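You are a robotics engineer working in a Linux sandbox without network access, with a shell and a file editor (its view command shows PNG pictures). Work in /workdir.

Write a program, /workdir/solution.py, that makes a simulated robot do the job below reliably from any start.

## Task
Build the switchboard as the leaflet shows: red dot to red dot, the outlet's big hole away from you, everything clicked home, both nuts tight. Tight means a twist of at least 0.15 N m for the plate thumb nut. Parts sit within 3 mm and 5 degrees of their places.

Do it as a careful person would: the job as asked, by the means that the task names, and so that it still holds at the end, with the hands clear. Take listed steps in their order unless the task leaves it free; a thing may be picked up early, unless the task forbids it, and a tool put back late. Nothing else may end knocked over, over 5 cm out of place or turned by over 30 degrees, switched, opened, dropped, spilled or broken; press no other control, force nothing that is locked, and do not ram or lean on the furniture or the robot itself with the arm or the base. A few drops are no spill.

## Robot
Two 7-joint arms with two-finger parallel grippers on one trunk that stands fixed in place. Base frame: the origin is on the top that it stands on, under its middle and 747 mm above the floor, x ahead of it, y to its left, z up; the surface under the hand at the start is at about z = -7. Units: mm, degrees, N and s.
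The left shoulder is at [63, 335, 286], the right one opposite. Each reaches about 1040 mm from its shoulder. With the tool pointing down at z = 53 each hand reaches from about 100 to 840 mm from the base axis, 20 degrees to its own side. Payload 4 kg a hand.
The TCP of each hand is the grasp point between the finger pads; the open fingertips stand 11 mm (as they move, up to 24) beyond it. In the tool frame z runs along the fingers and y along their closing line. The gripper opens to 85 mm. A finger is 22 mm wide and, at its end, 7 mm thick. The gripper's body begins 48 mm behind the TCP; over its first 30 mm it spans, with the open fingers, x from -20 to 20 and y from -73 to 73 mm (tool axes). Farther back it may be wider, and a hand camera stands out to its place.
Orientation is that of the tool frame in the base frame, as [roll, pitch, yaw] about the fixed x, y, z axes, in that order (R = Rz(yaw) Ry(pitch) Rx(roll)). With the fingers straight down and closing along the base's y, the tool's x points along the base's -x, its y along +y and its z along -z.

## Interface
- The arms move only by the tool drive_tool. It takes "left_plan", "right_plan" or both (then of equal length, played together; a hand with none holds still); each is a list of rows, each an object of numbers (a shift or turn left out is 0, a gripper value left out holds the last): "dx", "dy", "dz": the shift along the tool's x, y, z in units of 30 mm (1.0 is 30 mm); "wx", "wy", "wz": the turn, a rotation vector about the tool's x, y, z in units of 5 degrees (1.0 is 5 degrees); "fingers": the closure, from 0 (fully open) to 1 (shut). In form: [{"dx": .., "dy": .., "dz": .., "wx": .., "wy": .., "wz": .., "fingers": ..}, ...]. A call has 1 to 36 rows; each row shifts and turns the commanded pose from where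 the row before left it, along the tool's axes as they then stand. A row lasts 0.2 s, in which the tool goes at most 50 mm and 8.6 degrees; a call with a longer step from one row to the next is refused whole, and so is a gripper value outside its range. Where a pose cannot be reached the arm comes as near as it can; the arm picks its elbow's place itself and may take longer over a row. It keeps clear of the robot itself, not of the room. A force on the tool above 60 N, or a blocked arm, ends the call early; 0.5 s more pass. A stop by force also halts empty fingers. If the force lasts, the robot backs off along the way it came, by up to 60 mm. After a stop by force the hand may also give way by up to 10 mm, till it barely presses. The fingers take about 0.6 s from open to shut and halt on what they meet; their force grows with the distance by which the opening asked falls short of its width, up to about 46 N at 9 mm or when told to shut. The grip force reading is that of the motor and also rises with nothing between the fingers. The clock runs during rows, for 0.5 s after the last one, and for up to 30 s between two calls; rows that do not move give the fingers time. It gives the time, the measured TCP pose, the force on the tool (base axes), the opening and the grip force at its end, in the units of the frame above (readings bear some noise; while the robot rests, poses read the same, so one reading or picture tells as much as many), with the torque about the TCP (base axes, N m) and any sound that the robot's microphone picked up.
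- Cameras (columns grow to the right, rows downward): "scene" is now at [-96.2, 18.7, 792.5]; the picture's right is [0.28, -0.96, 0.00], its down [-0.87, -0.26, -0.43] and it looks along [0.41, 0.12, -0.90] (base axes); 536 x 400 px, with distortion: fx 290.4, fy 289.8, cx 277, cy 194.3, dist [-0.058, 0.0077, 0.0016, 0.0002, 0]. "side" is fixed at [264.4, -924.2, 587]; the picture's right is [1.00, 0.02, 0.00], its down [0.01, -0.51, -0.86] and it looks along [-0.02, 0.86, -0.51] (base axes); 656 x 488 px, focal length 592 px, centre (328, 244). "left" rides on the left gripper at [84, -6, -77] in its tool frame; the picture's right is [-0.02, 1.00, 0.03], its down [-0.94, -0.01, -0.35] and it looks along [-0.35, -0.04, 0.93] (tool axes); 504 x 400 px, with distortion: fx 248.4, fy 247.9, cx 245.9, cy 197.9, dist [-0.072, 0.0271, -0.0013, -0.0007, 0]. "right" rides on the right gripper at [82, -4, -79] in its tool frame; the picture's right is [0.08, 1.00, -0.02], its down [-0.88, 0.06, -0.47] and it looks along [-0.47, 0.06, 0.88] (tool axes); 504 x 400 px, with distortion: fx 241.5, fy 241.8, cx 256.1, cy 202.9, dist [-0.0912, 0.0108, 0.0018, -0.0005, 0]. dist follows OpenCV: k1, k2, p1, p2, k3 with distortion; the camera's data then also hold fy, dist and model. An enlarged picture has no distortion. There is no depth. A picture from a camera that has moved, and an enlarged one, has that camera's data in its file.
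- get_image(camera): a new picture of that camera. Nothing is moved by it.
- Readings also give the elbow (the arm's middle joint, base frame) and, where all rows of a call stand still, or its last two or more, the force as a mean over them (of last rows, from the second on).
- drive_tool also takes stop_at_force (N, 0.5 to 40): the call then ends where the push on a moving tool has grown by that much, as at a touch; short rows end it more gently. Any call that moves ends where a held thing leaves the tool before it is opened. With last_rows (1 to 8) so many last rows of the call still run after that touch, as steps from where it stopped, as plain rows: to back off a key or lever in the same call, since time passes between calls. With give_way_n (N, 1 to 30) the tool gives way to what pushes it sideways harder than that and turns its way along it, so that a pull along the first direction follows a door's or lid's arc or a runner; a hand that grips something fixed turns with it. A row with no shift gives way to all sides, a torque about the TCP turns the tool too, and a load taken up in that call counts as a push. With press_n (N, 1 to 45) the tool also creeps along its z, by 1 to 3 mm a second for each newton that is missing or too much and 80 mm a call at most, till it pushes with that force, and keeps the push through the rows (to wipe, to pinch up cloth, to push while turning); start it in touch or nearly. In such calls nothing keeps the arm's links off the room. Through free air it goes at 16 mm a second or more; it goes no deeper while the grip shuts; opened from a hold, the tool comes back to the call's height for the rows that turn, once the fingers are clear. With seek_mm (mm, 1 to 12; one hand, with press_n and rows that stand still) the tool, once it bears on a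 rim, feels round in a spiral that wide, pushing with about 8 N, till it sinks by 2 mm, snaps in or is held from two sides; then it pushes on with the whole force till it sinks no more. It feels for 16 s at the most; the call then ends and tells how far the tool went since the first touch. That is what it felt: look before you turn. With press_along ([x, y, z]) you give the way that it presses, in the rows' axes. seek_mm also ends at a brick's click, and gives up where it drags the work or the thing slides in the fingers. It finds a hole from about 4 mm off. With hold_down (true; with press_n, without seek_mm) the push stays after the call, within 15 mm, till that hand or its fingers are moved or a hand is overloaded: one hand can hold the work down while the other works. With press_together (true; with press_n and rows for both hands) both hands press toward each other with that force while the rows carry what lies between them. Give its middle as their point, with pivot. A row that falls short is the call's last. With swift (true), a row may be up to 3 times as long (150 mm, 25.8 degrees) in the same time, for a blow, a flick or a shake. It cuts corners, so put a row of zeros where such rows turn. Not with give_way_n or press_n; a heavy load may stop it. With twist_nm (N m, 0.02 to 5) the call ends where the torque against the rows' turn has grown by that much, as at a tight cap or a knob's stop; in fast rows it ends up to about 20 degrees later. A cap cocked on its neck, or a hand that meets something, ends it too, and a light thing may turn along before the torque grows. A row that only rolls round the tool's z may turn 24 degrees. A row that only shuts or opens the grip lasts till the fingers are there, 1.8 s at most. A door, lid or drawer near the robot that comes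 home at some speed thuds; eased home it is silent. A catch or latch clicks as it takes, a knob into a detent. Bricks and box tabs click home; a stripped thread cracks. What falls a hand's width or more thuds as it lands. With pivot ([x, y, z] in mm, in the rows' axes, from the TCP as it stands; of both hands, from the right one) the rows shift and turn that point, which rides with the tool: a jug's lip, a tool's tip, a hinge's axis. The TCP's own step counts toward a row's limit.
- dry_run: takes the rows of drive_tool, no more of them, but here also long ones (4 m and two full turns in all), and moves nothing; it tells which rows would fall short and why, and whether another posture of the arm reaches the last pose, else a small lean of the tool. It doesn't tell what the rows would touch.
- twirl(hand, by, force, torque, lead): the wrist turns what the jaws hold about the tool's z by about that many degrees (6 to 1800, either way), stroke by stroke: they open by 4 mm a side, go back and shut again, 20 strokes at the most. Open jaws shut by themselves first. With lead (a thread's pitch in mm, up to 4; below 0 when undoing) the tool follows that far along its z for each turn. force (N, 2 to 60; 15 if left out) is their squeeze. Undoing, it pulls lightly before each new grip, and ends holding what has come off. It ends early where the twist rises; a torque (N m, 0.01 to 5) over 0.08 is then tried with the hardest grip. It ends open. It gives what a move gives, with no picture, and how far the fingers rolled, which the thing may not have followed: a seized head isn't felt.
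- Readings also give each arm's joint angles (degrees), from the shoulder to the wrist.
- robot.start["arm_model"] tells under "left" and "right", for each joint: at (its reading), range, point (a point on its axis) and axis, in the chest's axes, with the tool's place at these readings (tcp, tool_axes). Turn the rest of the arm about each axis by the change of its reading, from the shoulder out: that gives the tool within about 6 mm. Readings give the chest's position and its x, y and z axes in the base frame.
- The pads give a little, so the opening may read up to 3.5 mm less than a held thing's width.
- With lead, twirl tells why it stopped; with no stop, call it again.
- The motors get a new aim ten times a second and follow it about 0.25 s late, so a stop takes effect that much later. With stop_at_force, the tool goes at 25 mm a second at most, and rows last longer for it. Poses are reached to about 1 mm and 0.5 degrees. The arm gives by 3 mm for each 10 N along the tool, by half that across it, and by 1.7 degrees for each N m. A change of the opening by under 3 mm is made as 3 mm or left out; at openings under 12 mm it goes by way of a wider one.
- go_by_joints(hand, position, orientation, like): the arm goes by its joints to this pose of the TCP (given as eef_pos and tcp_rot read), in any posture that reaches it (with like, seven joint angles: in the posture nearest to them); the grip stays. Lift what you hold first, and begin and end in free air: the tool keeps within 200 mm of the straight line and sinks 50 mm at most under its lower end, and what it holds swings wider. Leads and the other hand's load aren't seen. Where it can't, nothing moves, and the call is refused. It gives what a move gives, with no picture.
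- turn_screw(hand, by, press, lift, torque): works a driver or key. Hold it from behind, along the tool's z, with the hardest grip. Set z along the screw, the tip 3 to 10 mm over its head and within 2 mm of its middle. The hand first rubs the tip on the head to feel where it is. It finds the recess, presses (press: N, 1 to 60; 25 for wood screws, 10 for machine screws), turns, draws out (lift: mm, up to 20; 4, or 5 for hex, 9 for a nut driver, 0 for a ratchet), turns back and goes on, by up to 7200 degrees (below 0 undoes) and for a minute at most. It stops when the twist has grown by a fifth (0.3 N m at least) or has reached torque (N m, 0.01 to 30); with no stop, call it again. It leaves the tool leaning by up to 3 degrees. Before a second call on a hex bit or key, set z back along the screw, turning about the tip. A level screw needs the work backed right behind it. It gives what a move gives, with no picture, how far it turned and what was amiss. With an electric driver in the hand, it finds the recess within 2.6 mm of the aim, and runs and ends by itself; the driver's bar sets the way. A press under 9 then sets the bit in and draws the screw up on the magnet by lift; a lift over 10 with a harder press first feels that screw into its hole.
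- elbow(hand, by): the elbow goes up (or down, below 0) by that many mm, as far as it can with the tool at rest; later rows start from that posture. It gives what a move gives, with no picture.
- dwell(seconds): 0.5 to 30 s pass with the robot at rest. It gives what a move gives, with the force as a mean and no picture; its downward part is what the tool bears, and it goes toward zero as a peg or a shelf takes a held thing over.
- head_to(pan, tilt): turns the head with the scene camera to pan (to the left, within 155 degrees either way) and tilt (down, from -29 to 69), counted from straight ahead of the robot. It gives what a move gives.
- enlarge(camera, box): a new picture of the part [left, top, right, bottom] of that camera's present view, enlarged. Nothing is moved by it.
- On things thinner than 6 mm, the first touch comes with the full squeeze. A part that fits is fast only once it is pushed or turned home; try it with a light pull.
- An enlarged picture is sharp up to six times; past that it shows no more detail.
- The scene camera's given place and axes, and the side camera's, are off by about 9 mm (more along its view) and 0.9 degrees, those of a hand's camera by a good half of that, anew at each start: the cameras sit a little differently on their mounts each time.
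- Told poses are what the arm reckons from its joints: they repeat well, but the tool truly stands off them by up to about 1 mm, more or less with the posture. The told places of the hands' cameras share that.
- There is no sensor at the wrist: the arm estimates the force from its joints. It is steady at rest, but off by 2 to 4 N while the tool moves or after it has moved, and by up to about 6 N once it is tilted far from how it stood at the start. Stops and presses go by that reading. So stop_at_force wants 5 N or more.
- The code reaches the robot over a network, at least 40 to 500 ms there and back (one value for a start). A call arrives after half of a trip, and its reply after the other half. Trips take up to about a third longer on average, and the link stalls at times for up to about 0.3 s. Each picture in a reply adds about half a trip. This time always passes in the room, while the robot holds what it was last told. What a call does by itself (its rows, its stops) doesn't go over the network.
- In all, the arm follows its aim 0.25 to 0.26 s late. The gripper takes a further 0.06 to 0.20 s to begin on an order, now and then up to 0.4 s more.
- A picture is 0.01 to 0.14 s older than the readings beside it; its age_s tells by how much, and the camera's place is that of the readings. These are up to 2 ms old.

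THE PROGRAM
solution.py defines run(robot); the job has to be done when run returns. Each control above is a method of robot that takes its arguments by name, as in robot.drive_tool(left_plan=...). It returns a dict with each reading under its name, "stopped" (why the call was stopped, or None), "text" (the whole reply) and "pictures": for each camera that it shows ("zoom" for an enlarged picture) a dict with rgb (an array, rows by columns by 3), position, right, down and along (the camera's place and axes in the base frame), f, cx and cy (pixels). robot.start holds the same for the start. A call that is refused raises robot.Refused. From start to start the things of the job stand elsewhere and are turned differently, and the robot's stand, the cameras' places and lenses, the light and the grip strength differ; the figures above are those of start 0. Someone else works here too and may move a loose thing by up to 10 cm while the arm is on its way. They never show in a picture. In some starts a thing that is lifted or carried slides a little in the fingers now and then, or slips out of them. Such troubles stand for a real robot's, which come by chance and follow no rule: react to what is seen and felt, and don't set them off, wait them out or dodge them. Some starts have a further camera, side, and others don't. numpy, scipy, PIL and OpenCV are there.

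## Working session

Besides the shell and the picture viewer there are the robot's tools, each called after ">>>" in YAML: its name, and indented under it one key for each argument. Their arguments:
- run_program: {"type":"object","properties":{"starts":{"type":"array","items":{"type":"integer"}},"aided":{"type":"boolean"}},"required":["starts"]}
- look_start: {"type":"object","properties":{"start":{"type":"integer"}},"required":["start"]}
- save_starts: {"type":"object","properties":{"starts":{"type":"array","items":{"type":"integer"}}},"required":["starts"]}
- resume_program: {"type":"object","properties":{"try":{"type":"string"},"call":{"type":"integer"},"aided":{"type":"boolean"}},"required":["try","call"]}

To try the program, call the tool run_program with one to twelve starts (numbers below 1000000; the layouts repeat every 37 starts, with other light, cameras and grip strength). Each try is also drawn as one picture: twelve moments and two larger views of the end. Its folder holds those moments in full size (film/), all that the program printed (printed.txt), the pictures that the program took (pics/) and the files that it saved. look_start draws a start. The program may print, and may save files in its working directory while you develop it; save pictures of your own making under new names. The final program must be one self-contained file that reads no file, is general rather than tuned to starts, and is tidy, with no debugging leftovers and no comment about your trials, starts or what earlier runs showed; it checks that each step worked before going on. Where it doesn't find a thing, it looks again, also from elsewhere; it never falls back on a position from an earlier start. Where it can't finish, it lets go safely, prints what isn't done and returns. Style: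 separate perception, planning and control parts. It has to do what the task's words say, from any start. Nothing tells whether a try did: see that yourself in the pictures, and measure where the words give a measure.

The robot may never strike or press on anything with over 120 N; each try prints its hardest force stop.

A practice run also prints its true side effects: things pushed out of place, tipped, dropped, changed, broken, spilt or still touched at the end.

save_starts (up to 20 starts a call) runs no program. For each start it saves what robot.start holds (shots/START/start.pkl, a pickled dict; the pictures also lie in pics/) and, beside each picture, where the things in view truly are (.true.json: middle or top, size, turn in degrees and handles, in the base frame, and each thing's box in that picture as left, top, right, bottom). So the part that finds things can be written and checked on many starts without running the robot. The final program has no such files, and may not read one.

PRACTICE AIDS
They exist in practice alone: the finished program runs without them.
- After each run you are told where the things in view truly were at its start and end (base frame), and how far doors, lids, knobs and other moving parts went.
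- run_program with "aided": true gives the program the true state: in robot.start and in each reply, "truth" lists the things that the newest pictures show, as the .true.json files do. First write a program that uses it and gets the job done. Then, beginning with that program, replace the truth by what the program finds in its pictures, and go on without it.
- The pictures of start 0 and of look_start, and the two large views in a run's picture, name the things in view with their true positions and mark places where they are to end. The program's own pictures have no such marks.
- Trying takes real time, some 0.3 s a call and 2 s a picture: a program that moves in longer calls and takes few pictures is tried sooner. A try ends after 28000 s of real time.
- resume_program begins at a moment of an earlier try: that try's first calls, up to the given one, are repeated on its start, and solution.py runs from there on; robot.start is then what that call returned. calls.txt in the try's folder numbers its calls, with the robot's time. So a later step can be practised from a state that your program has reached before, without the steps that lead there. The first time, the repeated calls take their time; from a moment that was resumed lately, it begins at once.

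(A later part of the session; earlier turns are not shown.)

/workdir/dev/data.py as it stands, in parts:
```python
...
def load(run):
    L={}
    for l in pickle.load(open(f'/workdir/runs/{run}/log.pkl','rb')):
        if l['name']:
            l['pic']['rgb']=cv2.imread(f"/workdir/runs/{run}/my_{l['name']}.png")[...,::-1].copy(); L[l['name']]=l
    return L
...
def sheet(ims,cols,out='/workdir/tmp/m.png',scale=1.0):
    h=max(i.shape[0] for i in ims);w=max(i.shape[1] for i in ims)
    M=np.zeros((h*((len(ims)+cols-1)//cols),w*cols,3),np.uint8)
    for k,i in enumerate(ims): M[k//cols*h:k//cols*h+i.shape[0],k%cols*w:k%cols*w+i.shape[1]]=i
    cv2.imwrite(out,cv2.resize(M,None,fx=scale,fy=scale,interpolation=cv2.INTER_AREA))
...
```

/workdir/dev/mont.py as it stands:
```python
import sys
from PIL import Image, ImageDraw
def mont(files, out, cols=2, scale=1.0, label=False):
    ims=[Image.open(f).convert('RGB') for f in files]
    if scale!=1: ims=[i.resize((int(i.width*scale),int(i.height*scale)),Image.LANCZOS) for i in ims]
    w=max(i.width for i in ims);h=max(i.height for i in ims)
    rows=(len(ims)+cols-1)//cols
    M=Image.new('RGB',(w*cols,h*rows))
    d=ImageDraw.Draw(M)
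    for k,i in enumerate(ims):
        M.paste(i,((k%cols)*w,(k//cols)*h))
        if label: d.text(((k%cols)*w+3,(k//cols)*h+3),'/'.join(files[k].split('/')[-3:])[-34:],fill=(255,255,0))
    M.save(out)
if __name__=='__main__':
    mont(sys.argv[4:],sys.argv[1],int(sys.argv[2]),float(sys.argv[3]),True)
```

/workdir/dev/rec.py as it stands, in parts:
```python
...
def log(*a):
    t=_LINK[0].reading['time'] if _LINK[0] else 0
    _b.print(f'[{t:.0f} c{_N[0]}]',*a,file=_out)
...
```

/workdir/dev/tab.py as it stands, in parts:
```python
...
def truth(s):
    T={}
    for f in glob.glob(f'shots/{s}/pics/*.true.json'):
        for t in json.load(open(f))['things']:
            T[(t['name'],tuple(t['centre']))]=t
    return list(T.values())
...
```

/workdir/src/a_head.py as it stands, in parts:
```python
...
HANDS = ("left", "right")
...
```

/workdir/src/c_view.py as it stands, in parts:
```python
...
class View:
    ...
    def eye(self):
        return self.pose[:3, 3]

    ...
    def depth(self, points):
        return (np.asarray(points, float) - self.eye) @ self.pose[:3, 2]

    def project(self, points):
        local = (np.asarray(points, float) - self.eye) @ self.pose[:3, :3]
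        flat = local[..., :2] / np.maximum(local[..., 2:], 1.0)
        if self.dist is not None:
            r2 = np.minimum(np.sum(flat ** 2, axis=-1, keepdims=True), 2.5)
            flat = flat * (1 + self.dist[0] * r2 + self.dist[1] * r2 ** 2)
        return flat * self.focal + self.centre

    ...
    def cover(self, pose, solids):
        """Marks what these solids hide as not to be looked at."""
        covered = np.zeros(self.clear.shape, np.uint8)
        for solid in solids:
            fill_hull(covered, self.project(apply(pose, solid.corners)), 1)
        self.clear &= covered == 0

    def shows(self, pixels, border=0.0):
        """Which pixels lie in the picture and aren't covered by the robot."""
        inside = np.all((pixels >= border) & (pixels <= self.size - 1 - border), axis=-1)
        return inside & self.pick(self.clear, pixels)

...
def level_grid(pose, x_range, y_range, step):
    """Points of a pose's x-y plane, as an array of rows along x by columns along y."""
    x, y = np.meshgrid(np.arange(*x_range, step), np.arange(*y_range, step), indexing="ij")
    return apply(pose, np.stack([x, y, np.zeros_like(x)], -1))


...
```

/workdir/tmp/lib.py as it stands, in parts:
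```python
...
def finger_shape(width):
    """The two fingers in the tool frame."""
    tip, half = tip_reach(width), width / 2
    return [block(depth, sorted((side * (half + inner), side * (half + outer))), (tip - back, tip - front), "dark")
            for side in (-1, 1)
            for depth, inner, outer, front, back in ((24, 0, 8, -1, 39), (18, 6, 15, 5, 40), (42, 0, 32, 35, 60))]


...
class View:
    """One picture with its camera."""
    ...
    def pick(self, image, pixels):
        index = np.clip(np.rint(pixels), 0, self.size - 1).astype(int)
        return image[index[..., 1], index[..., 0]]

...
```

>>> run_program:
  starts: [0,1,4,5,7,12,14,16]

```text
start 0: the program ran to its end; ended at 86 s after 52 calls; force stops 0; side effects: none; picture: runs/015_start0/film.png
truly, at the start (base frame, mm): module grid middle [398.0, 291.0, 7.0], turned -84.0 degrees; face plate middle [507.0, -232.0, 3.0], turned -86.0 degrees; fuse module middle [347.0, -274.0, 5.0], turned -163.0 degrees; indicator module middle [8.0, 158.0, 5.0], turned 34.0 degrees; outlet module middle [194.0, 594.0, 8.0], turned 123.0 degrees; switch module middle [258.0, 395.0, 5.0], turned 170.0 degrees; switch module middle [295.0, 465.0, 5.0], turned 169.0 degrees; switch module middle [164.0, 242.0, 5.0], turned -48.0 degrees; switch module middle [121.0, 524.0, 5.0], turned 70.0 degrees; switch module middle [418.0, -401.0, 5.0], turned 13.0 degrees; bell push module middle [345.0, -388.0, 5.0], turned 84.0 degrees; fan regulator module middle [280.0, -197.0, 14.0], turned 50.0 degrees; fuse carrier middle [194.0, -285.0, 0.0], turned 66.0 degrees; regulator cap middle [269.0, -283.0, 1.0], turned 23.0 degrees; plate thumb nut middle [211.0, 310.0, 1.0], turned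 32.0 degrees; plate thumb nut middle [125.0, -137.0, 1.0], turned -67.0 degrees
truly, at the end (base frame, mm): module grid middle [398.0, 291.0, 7.0], turned -84.0 degrees; face plate middle [507.0, -232.0, 3.0], turned -86.0 degrees; fuse module middle [347.0, -274.0, 5.0], turned -163.0 degrees; indicator module middle [8.0, 158.0, 5.0], turned 34.0 degrees; outlet module middle [194.0, 594.0, 8.0], turned 123.0 degrees; switch module middle [258.0, 395.0, 5.0], turned 170.0 degrees; switch module middle [295.0, 465.0, 5.0], turned 169.0 degrees; switch module middle [164.0, 242.0, 5.0], turned -48.0 degrees; switch module middle [121.0, 524.0, 5.0], turned 70.0 degrees; switch module middle [418.0, -401.0, 5.0], turned 13.0 degrees; bell push module middle [345.0, -388.0, 5.0], turned 84.0 degrees; fan regulator module middle [280.0, -197.0, 14.0], turned 50.0 degrees; fuse carrier middle [194.0, -285.0, 0.0], turned 66.0 degrees; regulator cap middle [269.0, -283.0, 1.0], turned 23.0 degrees; plate thumb nut middle [211.0, 310.0, 1.0], turned 32.0 degrees; plate thumb nut middle [125.0, -137.0, 1.0], turned -67.0 degrees

start 1: the program ran to its end; ended at 84 s after 52 calls; force stops 0; side effects: none; picture: runs/015_start1/film.png
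truly, at the start (base frame, mm): module grid middle [441.0, 146.0, 2.0], turned 105.0 degrees; face plate middle [477.0, -331.0, 4.0], turned -95.0 degrees; fuse module middle [212.0, 130.0, 1.0], turned -81.0 degrees; indicator module middle [338.0, -553.0, 1.0], turned -10.0 degrees; outlet module middle [245.0, 311.0, 5.0], turned 178.0 degrees; switch module middle [45.0, 97.0, 1.0], turned -63.0 degrees; switch module middle [160.0, 240.0, 1.0], turned 164.0 degrees; switch module middle [208.0, -487.0, 1.0], turned 61.0 degrees; switch module middle [188.0, -112.0, 1.0], turned -21.0 degrees; switch module middle [390.0, -509.0, 1.0], turned 87.0 degrees; bell push module middle [103.0, -485.0, 1.0], turned 148.0 degrees; fan regulator module middle [303.0, -435.0, 10.0], turned 122.0 degrees; fuse carrier middle [399.0, -335.0, -3.0], turned 117.0 degrees; regulator cap middle [351.0, 177.0, -2.0], turned -171.0 degrees; plate thumb nut middle [137.0, -48.0, -2.0], turned -32.0 degrees; plate thumb nut middle [292.0, -368.0, -2.0], turned 17.0 degrees
truly, at the end (base frame, mm): module grid middle [441.0, 146.0, 2.0], turned 105.0 degrees; face plate middle [477.0, -331.0, 4.0], turned -95.0 degrees; fuse module middle [212.0, 130.0, 1.0], turned -81.0 degrees; indicator module middle [338.0, -553.0, 1.0], turned -10.0 degrees; outlet module middle [245.0, 311.0, 5.0], turned 178.0 degrees; switch module middle [45.0, 97.0, 1.0], turned -63.0 degrees; switch module middle [160.0, 240.0, 1.0], turned 164.0 degrees; switch module middle [208.0, -487.0, 1.0], turned 61.0 degrees; switch module middle [188.0, -112.0, 1.0], turned -21.0 degrees; switch module middle [390.0, -509.0, 1.0], turned 87.0 degrees; bell push module middle [103.0, -485.0, 1.0], turned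 148.0 degrees; fan regulator module middle [303.0, -435.0, 10.0], turned 122.0 degrees; fuse carrier middle [399.0, -335.0, -3.0], turned 117.0 degrees; regulator cap middle [351.0, 177.0, -2.0], turned -171.0 degrees; plate thumb nut middle [137.0, -48.0, -2.0], turned -32.0 degrees; plate thumb nut middle [292.0, -368.0, -2.0], turned 17.0 degrees

start 4: the program ran to its end; ended at 84 s after 52 calls; force stops 0; side effects: none; picture: runs/015_start4/film.png
truly, at the start (base frame, mm): module grid middle [476.0, 125.0, 6.0], turned 83.0 degrees; face plate middle [518.0, -555.0, 6.0], turned 99.0 degrees; fuse module middle [329.0, -499.0, 8.0], turned 10.0 degrees; indicator module middle [364.0, 52.0, 8.0], turned -95.0 degrees; outlet module middle [126.0, -24.0, 11.0], turned 104.0 degrees; switch module middle [78.0, 116.0, 8.0], turned -125.0 degrees; switch module middle [196.0, 124.0, 8.0], turned -1.0 degrees; switch module middle [126.0, 187.0, 8.0], turned -168.0 degrees; switch module middle [282.0, -580.0, 8.0], turned -123.0 degrees; switch module middle [411.0, -177.0, 8.0], turned -3.0 degrees; bell push module middle [362.0, 190.0, 8.0], turned 29.0 degrees; fan regulator module middle [196.0, -501.0, 17.0], turned -10.0 degrees; fuse carrier middle [228.0, -576.0, 3.0], turned 17.0 degrees; regulator cap middle [318.0, -624.0, 4.0], turned -1.0 degrees; plate thumb nut middle [184.0, -262.0, 4.0], turned -87.0 degrees; plate thumb nut middle [187.0, -165.0, 4.0], turned -117.0 degrees
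truly, at the end (base frame, mm): module grid middle [476.0, 125.0, 6.0], turned 83.0 degrees; face plate middle [518.0, -555.0, 6.0], turned 99.0 degrees; fuse module middle [329.0, -499.0, 8.0], turned 10.0 degrees; indicator module middle [364.0, 52.0, 8.0], turned -95.0 degrees; outlet module middle [126.0, -24.0, 11.0], turned 104.0 degrees; switch module middle [78.0, 116.0, 8.0], turned -125.0 degrees; switch module middle [196.0, 124.0, 8.0], turned -1.0 degrees; switch module middle [126.0, 187.0, 8.0], turned -168.0 degrees; switch module middle [282.0, -580.0, 8.0], turned -123.0 degrees; switch module middle [411.0, -177.0, 8.0], turned -3.0 degrees; bell push module middle [362.0, 190.0, 8.0], turned 29.0 degrees; fan regulator module middle [196.0, -501.0, 17.0], turned -10.0 degrees; fuse carrier middle [228.0, -576.0, 3.0], turned 17.0 degrees; regulator cap middle [318.0, -624.0, 4.0], turned -1.0 degrees; plate thumb nut middle [184.0, -262.0, 4.0], turned -87.0 degrees; plate thumb nut middle [187.0, -165.0, 4.0], turned -117.0 degrees

start 5: the program ran to its end; ended at 88 s after 52 calls; force stops 0; side effects: none; picture: runs/015_start5/film.png
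truly, at the start (base frame, mm): module grid middle [443.0, 157.0, 13.0], turned -91.0 degrees; face plate middle [466.0, -251.0, 13.0], turned -95.0 degrees; fuse module middle [77.0, 217.0, 11.0], turned 55.0 degrees; indicator module middle [325.0, -338.0, 11.0], turned 52.0 degrees; outlet module middle [519.0, 150.0, 14.0], turned 148.0 degrees; switch module middle [139.0, -51.0, 11.0], turned -112.0 degrees; switch module middle [204.0, 364.0, 11.0], turned -26.0 degrees; switch module middle [261.0, 321.0, 11.0], turned -146.0 degrees; switch module middle [241.0, -495.0, 11.0], turned 147.0 degrees; switch module middle [309.0, -423.0, 11.0], turned -150.0 degrees; bell push module middle [297.0, 233.0, 11.0], turned -77.0 degrees; fan regulator module middle [97.0, -236.0, 20.0], turned -179.0 degrees; fuse carrier middle [186.0, -379.0, 6.0], turned -178.0 degrees; regulator cap middle [179.0, -213.0, 7.0], turned -176.0 degrees; plate thumb nut middle [215.0, -140.0, 7.0], turned -135.0 degrees; plate thumb nut middle [166.0, 190.0, 7.0], turned 116.0 degrees
truly, at the end (base frame, mm): module grid middle [443.0, 157.0, 13.0], turned -91.0 degrees; face plate middle [466.0, -251.0, 13.0], turned -95.0 degrees; fuse module middle [77.0, 217.0, 11.0], turned 55.0 degrees; indicator module middle [325.0, -338.0, 11.0], turned 52.0 degrees; outlet module middle [519.0, 150.0, 14.0], turned 148.0 degrees; switch module middle [139.0, -51.0, 11.0], turned -112.0 degrees; switch module middle [204.0, 364.0, 11.0], turned -26.0 degrees; switch module middle [261.0, 321.0, 11.0], turned -146.0 degrees; switch module middle [241.0, -495.0, 11.0], turned 147.0 degrees; switch module middle [309.0, -423.0, 11.0], turned -150.0 degrees; bell push module middle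 [297.0, 233.0, 11.0], turned -77.0 degrees; fan regulator module middle [97.0, -236.0, 20.0], turned -179.0 degrees; fuse carrier middle [186.0, -379.0, 6.0], turned -178.0 degrees; regulator cap middle [179.0, -213.0, 7.0], turned -176.0 degrees; plate thumb nut middle [215.0, -140.0, 7.0], turned -135.0 degrees; plate thumb nut middle [166.0, 190.0, 7.0], turned 116.0 degrees

start 7: the program ran to its end; ended at 86 s after 52 calls; force stops 0; side effects: none; picture: runs/015_start7/film.png
truly, at the start (base frame, mm): module grid middle [407.0, -291.0, 8.0], turned 100.0 degrees; face plate middle [397.0, 139.0, 8.0], turned 84.0 degrees; fuse module middle [25.0, -415.0, 6.0], turned 74.0 degrees; indicator module middle [294.0, 423.0, 6.0], turned -71.0 degrees; outlet module middle [115.0, -203.0, 10.0], turned 75.0 degrees; switch module middle [485.0, -298.0, 6.0], turned -87.0 degrees; switch module middle [268.0, 232.0, 6.0], turned 112.0 degrees; switch module middle [281.0, -456.0, 6.0], turned 32.0 degrees; switch module middle [252.0, 337.0, 6.0], turned -96.0 degrees; switch module middle [161.0, 320.0, 6.0], turned -174.0 degrees; bell push module middle [333.0, -556.0, 6.0], turned -168.0 degrees; fan regulator module middle [18.0, 149.0, 15.0], turned 132.0 degrees; fuse carrier middle [154.0, -110.0, 2.0], turned 67.0 degrees; regulator cap middle [186.0, 208.0, 2.0], turned 38.0 degrees; plate thumb nut middle [131.0, 28.0, 2.0], turned -68.0 degrees; plate thumb nut middle [181.0, -312.0, 2.0], turned 110.0 degrees
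truly, at the end (base frame, mm): module grid middle [407.0, -291.0, 8.0], turned 100.0 degrees; face plate middle [397.0, 139.0, 8.0], turned 84.0 degrees; fuse module middle [25.0, -415.0, 6.0], turned 74.0 degrees; indicator module middle [294.0, 423.0, 6.0], turned -71.0 degrees; outlet module middle [115.0, -203.0, 10.0], turned 75.0 degrees; switch module middle [485.0, -298.0, 6.0], turned -87.0 degrees; switch module middle [268.0, 232.0, 6.0], turned 112.0 degrees; switch module middle [281.0, -456.0, 6.0], turned 32.0 degrees; switch module middle [252.0, 337.0, 6.0], turned -96.0 degrees; switch module middle [161.0, 320.0, 6.0], turned -174.0 degrees; bell push module middle [333.0, -556.0, 6.0], turned -168.0 degrees; fan regulator module middle [18.0, 149.0, 15.0], turned 132.0 degrees; fuse carrier middle [154.0, -110.0, 2.0], turned 67.0 degrees; regulator cap middle [186.0, 208.0, 2.0], turned 38.0 degrees; plate thumb nut middle [131.0, 28.0, 2.0], turned -68.0 degrees; plate thumb nut middle [181.0, -312.0, 2.0], turned 110.0 degrees

start 12: the program ran to its end; ended at 98 s after 52 calls; force stops 0; side effects: none; picture: runs/015_start12/film.png
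truly, at the start (base frame, mm): module grid middle [435.0, 46.0, 10.0], turned -88.0 degrees; face plate middle [446.0, -442.0, 12.0], turned -80.0 degrees; fuse module middle [131.0, -194.0, 9.0], turned -21.0 degrees; indicator module middle [83.0, -49.0, 9.0], turned -139.0 degrees; outlet module middle [233.0, 189.0, 12.0], turned -34.0 degrees; switch module middle [208.0, -591.0, 9.0], turned -72.0 degrees; switch module middle [472.0, -197.0, 9.0], turned -98.0 degrees; switch module middle [347.0, 50.0, 9.0], turned 1.0 degrees; switch module middle [272.0, 61.0, 9.0], turned -157.0 degrees; switch module middle [273.0, -517.0, 9.0], turned 112.0 degrees; bell push module middle [202.0, -174.0, 9.0], turned -179.0 degrees; fan regulator module middle [194.0, -278.0, 17.0], turned 98.0 degrees; fuse carrier middle [341.0, -511.0, 5.0], turned -95.0 degrees; regulator cap middle [491.0, -322.0, 6.0], turned -159.0 degrees; plate thumb nut middle [144.0, -485.0, 6.0], turned -160.0 degrees; plate thumb nut middle [117.0, -614.0, 6.0], turned -30.0 degrees
truly, at the end (base frame, mm): module grid middle [435.0, 46.0, 10.0], turned -88.0 degrees; face plate middle [446.0, -442.0, 12.0], turned -80.0 degrees; fuse module middle [131.0, -194.0, 9.0], turned -21.0 degrees; indicator module middle [83.0, -49.0, 9.0], turned -139.0 degrees; outlet module middle [233.0, 189.0, 12.0], turned -34.0 degrees; switch module middle [208.0, -591.0, 9.0], turned -72.0 degrees; switch module middle [472.0, -197.0, 9.0], turned -98.0 degrees; switch module middle [347.0, 50.0, 9.0], turned 1.0 degrees; switch module middle [272.0, 61.0, 9.0], turned -157.0 degrees; switch module middle [273.0, -517.0, 9.0], turned 112.0 degrees; bell push module middle [202.0, -174.0, 9.0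], turned -179.0 degrees; fan regulator module middle [194.0, -278.0, 17.0], turned 98.0 degrees; fuse carrier middle [341.0, -511.0, 5.0], turned -95.0 degrees; regulator cap middle [491.0, -322.0, 6.0], turned -159.0 degrees; plate thumb nut middle [144.0, -485.0, 6.0], turned -160.0 degrees; plate thumb nut middle [117.0, -614.0, 6.0], turned -30.0 degrees

start 14: the program ran to its end; ended at 86 s after 52 calls; force stops 0; side effects: none; picture: runs/015_start14/film.png
truly, at the start (base frame, mm): module grid middle [456.0, 214.0, 1.0], turned 90.0 degrees; face plate middle [403.0, -176.0, 7.0], turned 84.0 degrees; fuse module middle [25.0, -443.0, 8.0], turned -37.0 degrees; indicator module middle [276.0, -422.0, 8.0], turned 27.0 degrees; outlet module middle [21.0, 170.0, 12.0], turned -48.0 degrees; switch module middle [249.0, 226.0, 8.0], turned 64.0 degrees; switch module middle [106.0, 25.0, 8.0], turned -16.0 degrees; switch module middle [215.0, -289.0, 8.0], turned 138.0 degrees; switch module middle [95.0, 472.0, 8.0], turned -24.0 degrees; switch module middle [166.0, 372.0, 8.0], turned -109.0 degrees; bell push module middle [404.0, 461.0, 8.0], turned 47.0 degrees; fan regulator module middle [1.0, -188.0, 17.0], turned 60.0 degrees; fuse carrier middle [209.0, -440.0, 4.0], turned -79.0 degrees; regulator cap middle [131.0, 258.0, 5.0], turned -73.0 degrees; plate thumb nut middle [48.0, -63.0, 5.0], turned 160.0 degrees; plate thumb nut middle [248.0, -529.0, 5.0], turned -151.0 degrees
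truly, at the end (base frame, mm): module grid middle [456.0, 214.0, 1.0], turned 90.0 degrees; face plate middle [403.0, -176.0, 7.0], turned 84.0 degrees; fuse module middle [25.0, -443.0, 8.0], turned -37.0 degrees; indicator module middle [276.0, -422.0, 8.0], turned 27.0 degrees; outlet module middle [21.0, 170.0, 12.0], turned -48.0 degrees; switch module middle [249.0, 226.0, 8.0], turned 64.0 degrees; switch module middle [106.0, 25.0, 8.0], turned -16.0 degrees; switch module middle [215.0, -289.0, 8.0], turned 138.0 degrees; switch module middle [95.0, 472.0, 8.0], turned -24.0 degrees; switch module middle [166.0, 372.0, 8.0], turned -109.0 degrees; bell push module middle [404.0, 461.0, 8.0], turned 47.0 degrees; fan regulator module middle [1.0, -188.0, 17.0], turned 60.0 degrees; fuse carrier middle [209.0, -440.0, 4.0], turned -79.0 degrees; regulator cap middle [131.0, 258.0, 5.0], turned -73.0 degrees; plate thumb nut middle [48.0, -63.0, 5.0], turned 160.0 degrees; plate thumb nut middle [248.0, -529.0, 5.0], turned -151.0 degrees

start 16: the program ran to its end; ended at 83 s after 52 calls; force stops 0; side effects: none; picture: runs/015_start16/film.png
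truly, at the start (base frame, mm): module grid middle [435.0, 59.0, 6.0], turned -89.0 degrees; face plate middle [426.0, -325.0, 3.0], turned 85.0 degrees; fuse module middle [72.0, 198.0, 3.0], turned -63.0 degrees; indicator module middle [301.0, 174.0, 3.0], turned 64.0 degrees; outlet module middle [344.0, 104.0, 6.0], turned 170.0 degrees; switch module middle [331.0, -531.0, 3.0], turned -107.0 degrees; switch module middle [172.0, -519.0, 3.0], turned 55.0 degrees; switch module middle [373.0, 33.0, 3.0], turned -13.0 degrees; switch module middle [353.0, 337.0, 3.0], turned 125.0 degrees; switch module middle [222.0, 336.0, 3.0], turned 100.0 degrees; bell push module middle [130.0, -402.0, 3.0], turned 112.0 degrees; fan regulator module middle [333.0, -470.0, 11.0], turned -80.0 degrees; fuse carrier middle [132.0, -197.0, -1.0], turned -139.0 degrees; regulator cap middle [511.0, 138.0, 0.0], turned 142.0 degrees; plate thumb nut middle [221.0, -504.0, 0.0], turned -76.0 degrees; plate thumb nut middle [174.0, -302.0, 0.0], turned 68.0 degrees
truly, at the end (base frame, mm): module grid middle [435.0, 59.0, 6.0], turned -89.0 degrees; face plate middle [426.0, -325.0, 3.0], turned 85.0 degrees; fuse module middle [72.0, 198.0, 3.0], turned -63.0 degrees; indicator module middle [301.0, 174.0, 3.0], turned 64.0 degrees; outlet module middle [344.0, 104.0, 6.0], turned 170.0 degrees; switch module middle [331.0, -531.0, 3.0], turned -107.0 degrees; switch module middle [172.0, -519.0, 3.0], turned 55.0 degrees; switch module middle [373.0, 33.0, 3.0], turned -13.0 degrees; switch module middle [353.0, 337.0, 3.0], turned 125.0 degrees; switch module middle [222.0, 336.0, 3.0], turned 100.0 degrees; bell push module middle [130.0, -402.0, 3.0], turned 112.0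 degrees; fan regulator module middle [333.0, -470.0, 11.0], turned -80.0 degrees; fuse carrier middle [132.0, -197.0, -1.0], turned -139.0 degrees; regulator cap middle [511.0, 138.0, 0.0], turned 142.0 degrees; plate thumb nut middle [221.0, -504.0, 0.0], turned -76.0 degrees; plate thumb nut middle [174.0, -302.0, 0.0], turned 68.0 degrees
```

```bash
cd /workdir && cat runs/015_start{4,5}/out.txt | cut -c1-250; cat src/[a-z]_*.py > tmp/lib.py; cat >> dev/data.py <<'EOF'
def views(run,pick=lambda r:True):
    out=[];f=open(f'/workdir/runs/{run}/views.pkl','rb')
    while True:
        try: r=pickle.load(f)
        except EOFError: break
        if not pick(r): continue
        r['pic']['rgb']=cv2.imread(f"/workdir/runs/{run}/v{r['id']:04d}.png")[...,::-1].copy()
        v=View(r['pic'],r['correction']);v.cover(r['tool'],finger_shape(round(r['width'])));v.rec=r;v.id=r['id'];out.append(v)
    return out
EOF
python3 dev/mont.py tmp/m.png 5 0.75 runs/015_start14/v*.png
```

```text
[2 c3] [ 40.6  31.8  -0.5  46.    0.3 102.2 139.1] [-20.1   9.    0.1  79.6  -0.   91.5 -89.8]
[19 c5] [-87.8  12.4  53.1  92.7 -10.   79.9 -77.8]
[21 c6] [-128.9  -36.   -72.3   82.1  -35.8  106.8 -131.4] [-20.1   9.    0.1  79.6  -0.   91.5 -89.8]
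[32 c8] [-88.5  12.3  52.3  92.6  -9.9  79.9 -78.3]
[50 c28] [ 32.   12.6 -35.2  90.5   7.4  79.3 -97.9]
[50 c29] True every row is in reach ['stopped', 'text', 'every row is in reach', 'pictures']
[58 c30] [-60.8  10.5  36.   92.3  -6.2  79.3 -82.5]
[76 c50] [ 30.9  12.7 -36.5  90.6   7.6  79.3 -98.2]
[76 c51] True every row is in reach ['stopped', 'text', 'every row is in reach', 'pictures']
[84 c52] [-61.8  10.5  34.6  92.1  -5.9  79.4 -82.8]
[1 c3] [ 30.6  26.5 -11.   55.4   4.9  98.4 140.3] [-20.1   9.    0.1  79.5  -0.   91.5 -89.8]
[19 c5] [-89.1  12.2  51.4  92.7  -9.7  79.7 -78.3]
[20 c6] [126.3 -28.3  75.8  87.7  27.8  98.6 132.3] [-20.1   9.    0.1  79.6  -0.   91.5 -89.8]
[38 c8] [-87.9  12.6  53.5  92.6 -10.4  80.  -77.3]
[56 c28] [ 32.6  12.4 -34.4  90.5   7.3  79.3 -97.9]
[56 c29] True every row is in reach ['stopped', 'text', 'every row is in reach', 'pictures']
[64 c30] [-62.9  10.4  33.5  92.2  -5.8  79.4 -83. ]
[81 c50] [ 32.   12.5 -35.   90.6   7.2  79.2 -97.6]
[81 c51] True every row is in reach ['stopped', 'text', 'every row is in reach', 'pictures']
[88 c52] [-63.1  10.3  33.   92.2  -5.6  79.2 -83.1]
```

View /workdir/tmp/m.png

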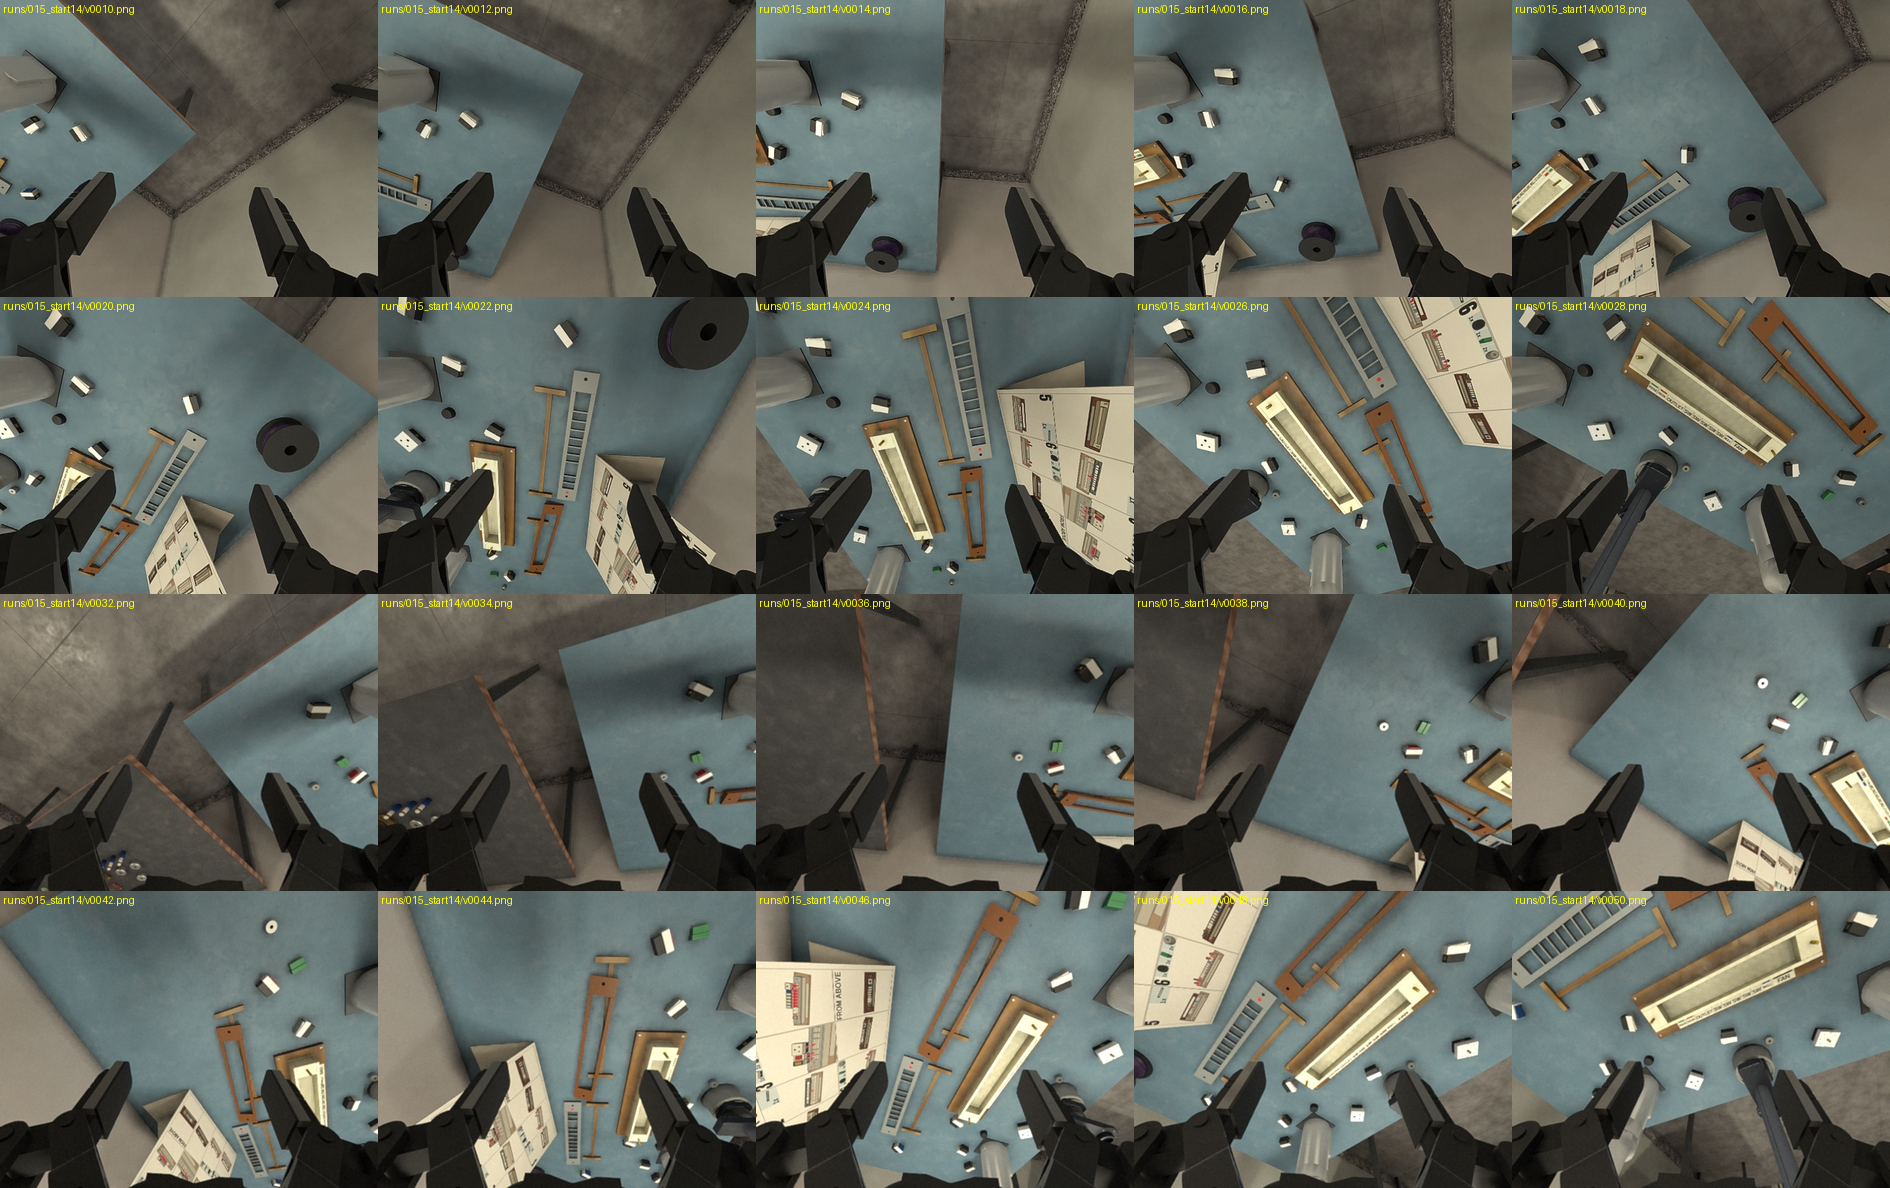

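```bash
cd /workdir && cat > dev/t9.py <<'EOF'
from data import *
from tab import truth
def ch(p):
    l=np.log(p+4.);return np.array([np.median(p.mean(-1)),np.median(l[:,2]-l[:,0]),np.median(l[:,1]-(l[:,0]+l[:,2])/2)])
for s in (0,1,4,5,7,12,14,16):
    V=views(f'015_start{s}');T=truth(s)
    for h in HANDS:
        W=[v for v in V if v.rec['arm']==h]
        def samp(P):
            o=[]
            for v in W:
                px=v.project(P);k=v.shows(px,2)&(v.depth(P)>50);o.append(v.pick(cv2.blur(v.rgb.astype(np.float32),(3,3)),px[k]))
            return np.vstack(o)
        t=samp(level_grid(np.eye(4),(0,450),(-450,450),6).reshape(-1,3))
        base=samp(np.array([[60+a,y+b,z] for y in(-330,330) for a in(-15,0,15) for b in(-15,0,15) for z in range(50,200,10)]))
        wh=samp(np.array([np.add(x['centre'],[a,b,10]) for x in T if x['name'][:3] in('fan','out','swi') for a in range(-12,13,4) for b in range(-12,13,4)]));wh=wh[(wh.max(1)<245)&(wh.mean(1)>170)]
        l=np.log(t+4);b=l[:,2]-l[:,0];tt=t[b>(np.median(b)+ch(base)[1])/2];lv=tt.mean(1)
        print(s,h[0],'table',ch(tt),'dark',ch(tt[lv<np.percentile(lv,3)]),'bright',ch(tt[lv>np.percentile(lv,97)]),'base',ch(base),'white',ch(wh))
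V=views('015_start14');ims=[]
for v in (V[9],V[19],V[6],V[16]):
    im=cv2.resize(v.rgb[...,::-1],None,fx=3,fy=3,interpolation=cv2.INTER_CUBIC)
    a=np.radians(np.arange(0,360,15))
    for z,c in((0,(0,0,255)),(50,(0,255,0))):
        for p in v.project(np.c_[50*np.cos(a),50*np.sin(a),0*a+z]): cv2.circle(im,tuple((p*3+1).astype(int)),2,c,-1)
    c=(v.project([0,0,60])*3).astype(int).clip(250,[1260,930]);ims.append(np.clip(im[c[1]-250:c[1]+250,c[0]-250:c[0]+250]*1.6,0,255).astype(np.uint8))
sheet(ims,4)
ims=[]
for s in (3,7,12,14,2,5,8,10):
    v=View(pickle.load(open(f'shots/{s}/start.pkl','rb'))['pictures']['side']);im=cv2.resize(v.rgb[...,::-1],None,fx=2,fy=2,interpolation=cv2.INTER_CUBIC)
    for p in v.project([[0,0,z] for z in range(0,500,50)]+[[x,0,100] for x in(-100,-50,50,100)]): cv2.circle(im,tuple((p*2+1).astype(int)),2,(0,255,0),-1)
    c=(v.project([0,0,160])*2).astype(int).clip([125,250],[1312-125,976-250]);ims.append(np.clip(im[c[1]-250:c[1]+250,c[0]-125:c[0]+125]*1.5,0,255).astype(np.uint8))
sheet([cv2.imread('tmp/m.png'),np.hstack(ims)],1)
EOF
python3 dev/t9.py
```

```text
0 l table [97.67  0.29 -0.  ] dark [42.56  0.22 -0.01] bright [119.78   0.29  -0.  ] base [96.37 -0.03 -0.01] white [210.15  -0.08   0.01]
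0 r table [115.63   0.33   0.03] dark [52.33  0.26  0.02] bright [134.04   0.32   0.03] base [110.13   0.     0.02] white [217.02  -0.03   0.03]
1 l table [135.22   0.24  -0.01] dark [54.81  0.21 -0.  ] bright [156.72   0.2   -0.01] base [68.59 -0.08  0.03] white [225.09  -0.04   0.01]
1 r table [145.67   0.28  -0.03] dark [66.37  0.23 -0.02] bright [169.89   0.26  -0.02] base [163.19  -0.05   0.03] white [219.81  -0.01  -0.  ]
4 l table [128.96   0.37  -0.06] dark [66.28  0.34 -0.06] bright [150.67   0.35  -0.05] base [110.67   0.05  -0.03] white [217.59  -0.    -0.01]
4 r table [120.07   0.32  -0.04] dark [61.41  0.27 -0.03] bright [145.81   0.28  -0.03] base [102.19   0.01  -0.01] white [214.11  -0.07   0.01]
5 l table [141.26   0.33  -0.02] dark [58.93  0.32 -0.03] bright [161.15   0.31  -0.02] base [128.44   0.07  -0.04] white [216.26   0.05  -0.01]
5 r table [140.41   0.14  -0.05] dark [67.89  0.1  -0.06] bright [161.96   0.13  -0.05] base [146.19  -0.12  -0.06] white [214.56  -0.15  -0.03]
7 l table [137.19   0.4   -0.08] dark [52.15  0.34 -0.07] bright [158.04   0.39  -0.08] base [118.15   0.06  -0.02] white [219.41  -0.    -0.  ]
7 r table [135.74   0.41  -0.08] dark [50.74  0.37 -0.07] bright [169.04   0.39  -0.07] base [129.31   0.08  -0.02] white [221.33   0.     0.  ]
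12 l table [148.67   0.16   0.08] dark [81.04  0.1   0.07] bright [178.44   0.16   0.08] base [131.04  -0.14   0.05] white [206.93  -0.12   0.03]
12 r table [144.33   0.24   0.07] dark [72.37  0.16  0.06] bright [173.44   0.23   0.07] base [138.17  -0.07   0.04] white [224.15  -0.06   0.03]
14 l table [111.81   0.15   0.08] dark [51.96  0.11  0.07] bright [133.7    0.13   0.08] base [109.07  -0.12   0.04] white [210.81  -0.12   0.05]
14 r table [127.15   0.14   0.08] dark [56.48  0.11  0.07] bright [148.81   0.13   0.08] base [139.26  -0.12   0.04] white [214.11  -0.05   0.04]
16 l table [153.33   0.23  -0.11] dark [51.85  0.21 -0.11] bright [186.04   0.2   -0.1 ] base [127.76  -0.03  -0.07] white [210.63  -0.01  -0.01]
16 r table [126.93   0.18  -0.1 ] dark [57.67  0.14 -0.09] bright [148.5    0.17  -0.09] base [117.3   -0.09  -0.05] white [211.28  -0.08  -0.03]
```

View /workdir/tmp/m.png

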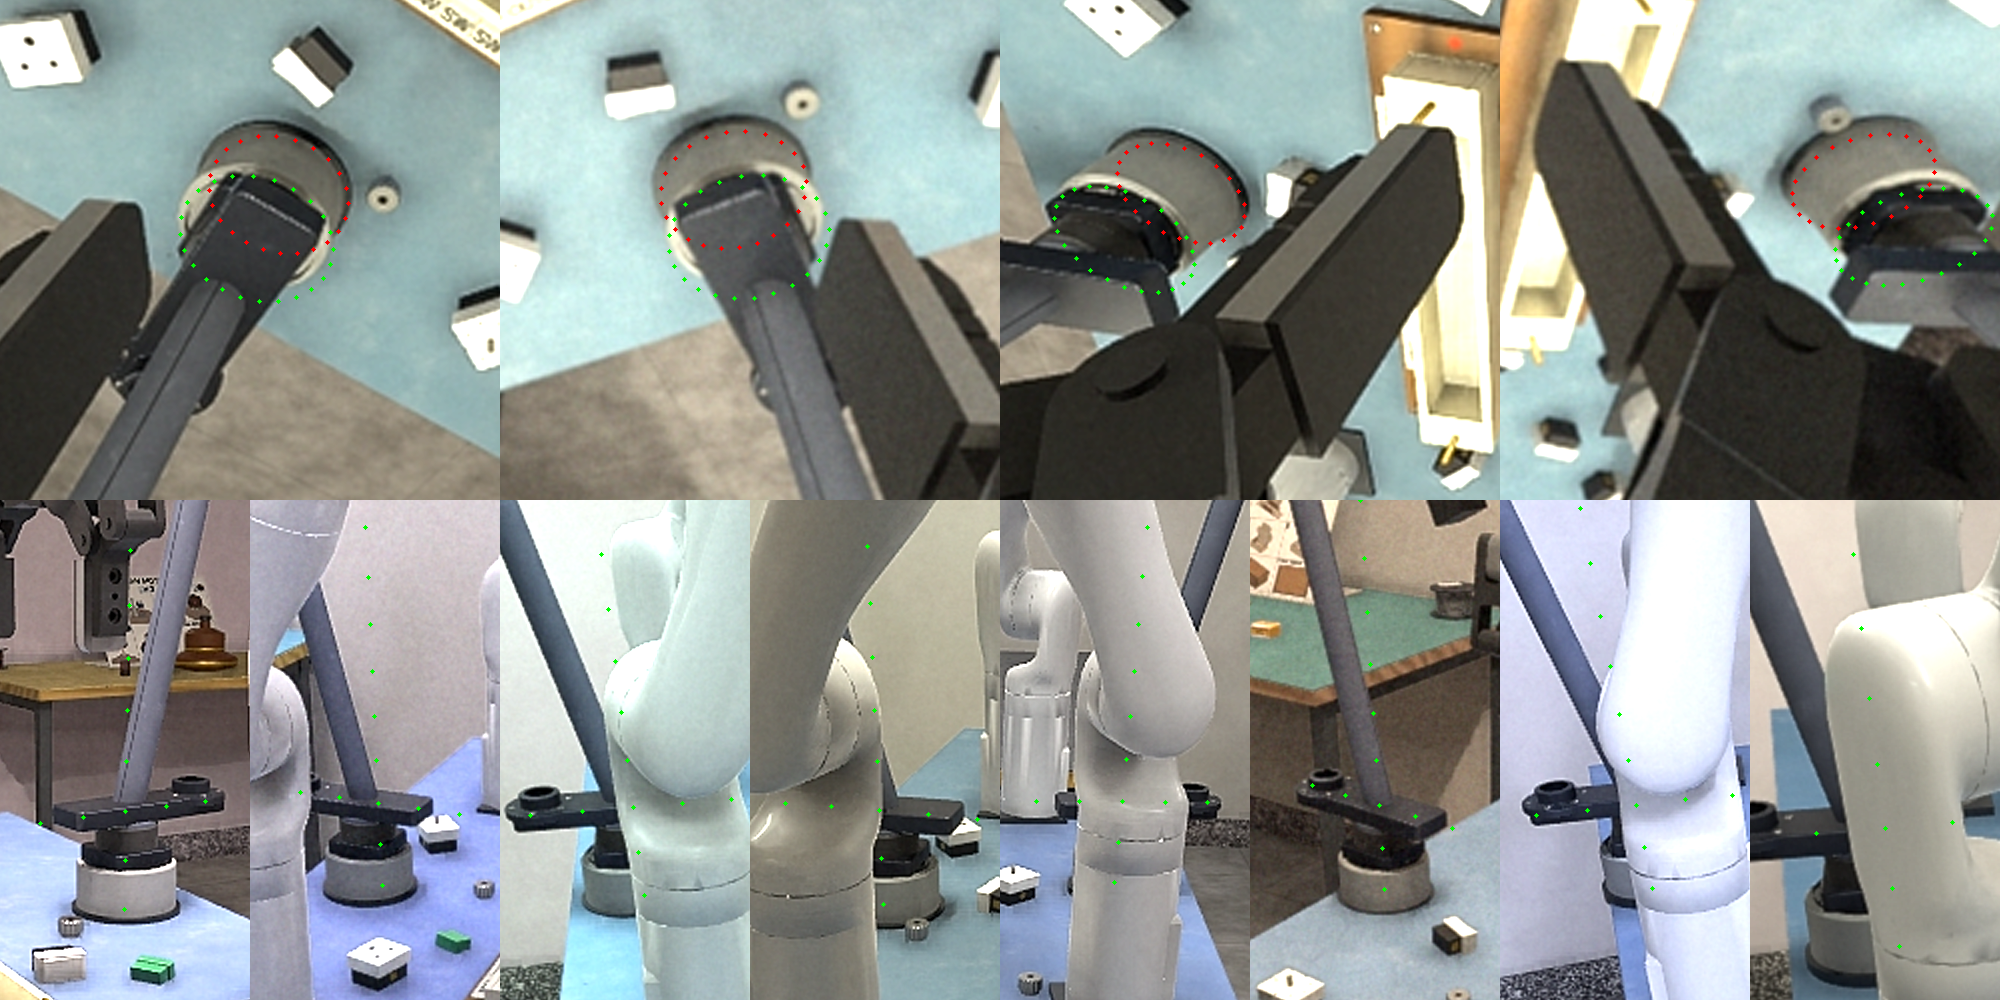

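```bash
cd /workdir && cat > dev/t9.py <<'EOF'
from data import *
from tab import truth
for s in (0,1,2,3,5,6,8,9,11,13,17,19):
    T={t['name']:t for t in truth(s)};k=max(T['module grid']['size'])/369
    print(s,round(k,3),*[f"{n[:8]}{(np.array(T[n]['size'])/k).round(1).tolist()}" for n in ('module grid','indicator module','fuse module','fan regulator module','plate thumb nut','regulator cap','fuse carrier') if n in T],{k:T['leaflet'][k] for k in('centre','size','yaw')} if 'leaflet' in T else '')
EOF
python3 dev/t9.py | sed 's/, /,/g'
```

```text
0 1.0 module g[369.0,57.0,8.0] indicato[23.0,40.0,33.0] fuse mod[23.0,40.0,35.0] fan regu[47.0,40.0,41.0] plate th[22.0,22.0,16.0] regulato[27.0,27.0,16.0] fuse car[15.0,31.0,22.0] 
1 0.94 module g[369.0,56.4,8.5] indicato[23.4,40.4,33.0] fuse mod[23.4,40.4,35.1] fan regu[46.8,40.4,40.4] plate th[22.3,22.3,16.0] regulato[27.6,27.6,16.0] fuse car[14.9,30.8,22.3] 
2 1.022 module g[369.0,56.8,7.8] indicato[23.5,40.1,33.3] fuse mod[23.5,40.1,35.2] fan regu[47.0,40.1,41.1] plate th[22.5,22.5,15.7] regulato[27.4,27.4,15.7] fuse car[14.7,31.3,22.5] 
3 1.051 module g[369.0,56.1,7.6] indicato[22.8,39.9,33.3] fuse mod[22.8,39.9,35.2] fan regu[46.6,39.9,40.9] plate th[21.9,21.9,16.2] regulato[27.6,27.6,16.2] fuse car[15.2,31.4,21.9] 
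5 1.0 module g[369.0,56.0,8.0] indicato[23.0,40.0,33.0] fuse mod[23.0,40.0,35.0] fan regu[47.0,40.0,41.0] plate th[22.0,22.0,16.0] regulato[27.0,27.0,16.0] fuse car[15.0,31.0,22.0] 
6 1.073 module g[369.0,56.8,8.4] indicato[23.3,40.1,33.5] fuse mod[23.3,40.1,35.4] fan regu[46.6,40.1,41.0] plate th[22.4,22.4,15.8] regulato[27.0,27.0,15.8] fuse car[14.9,31.7,22.4] 
8 1.07 module g[369.0,56.1,8.4] indicato[23.4,40.2,33.6] fuse mod[23.4,40.2,35.5] fan regu[46.7,40.2,41.1] plate th[22.4,22.4,15.9] regulato[27.1,27.1,15.9] fuse car[14.9,30.8,22.4] 
9 0.94 module g[369.0,56.4,8.5] indicato[23.4,40.4,33.0] fuse mod[23.4,40.4,35.1] fan regu[46.8,40.4,40.4] plate th[22.3,22.3,16.0] regulato[27.6,27.6,16.0] fuse car[14.9,30.8,22.3] 
11 1.033 module g[369.0,56.2,7.7] indicato[23.2,40.7,32.9] fuse mod[23.2,40.7,34.9] fan regu[46.5,40.7,40.7] plate th[22.3,22.3,16.5] regulato[27.1,27.1,16.5] fuse car[15.5,31.0,22.3] {'centre': [626.0,-194.0,115.0],'size': [394.0,181.0,249.0],'yaw': -95.0}
13 0.992 module g[369.0,56.5,8.1] indicato[23.2,40.3,33.3] fuse mod[23.2,40.3,35.3] fan regu[46.4,40.3,40.3] plate th[22.2,22.2,16.1] regulato[27.2,27.2,16.1] fuse car[15.1,31.3,22.2] 
17 0.921 module g[369.0,56.4,7.6] indicato[22.8,40.2,33.6] fuse mod[22.8,40.2,35.8] fan regu[46.7,40.2,41.2] plate th[21.7,21.7,16.3] regulato[27.1,27.1,16.3] fuse car[15.2,31.5,21.7] 
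19 1.041 module g[369.0,56.7,7.7] indicato[23.1,40.4,33.6] fuse mod[23.1,40.4,35.6] fan regu[47.1,40.4,40.4] plate th[22.1,22.1,16.3] regulato[26.9,26.9,16.3] fuse car[15.4,30.7,22.1] 
```

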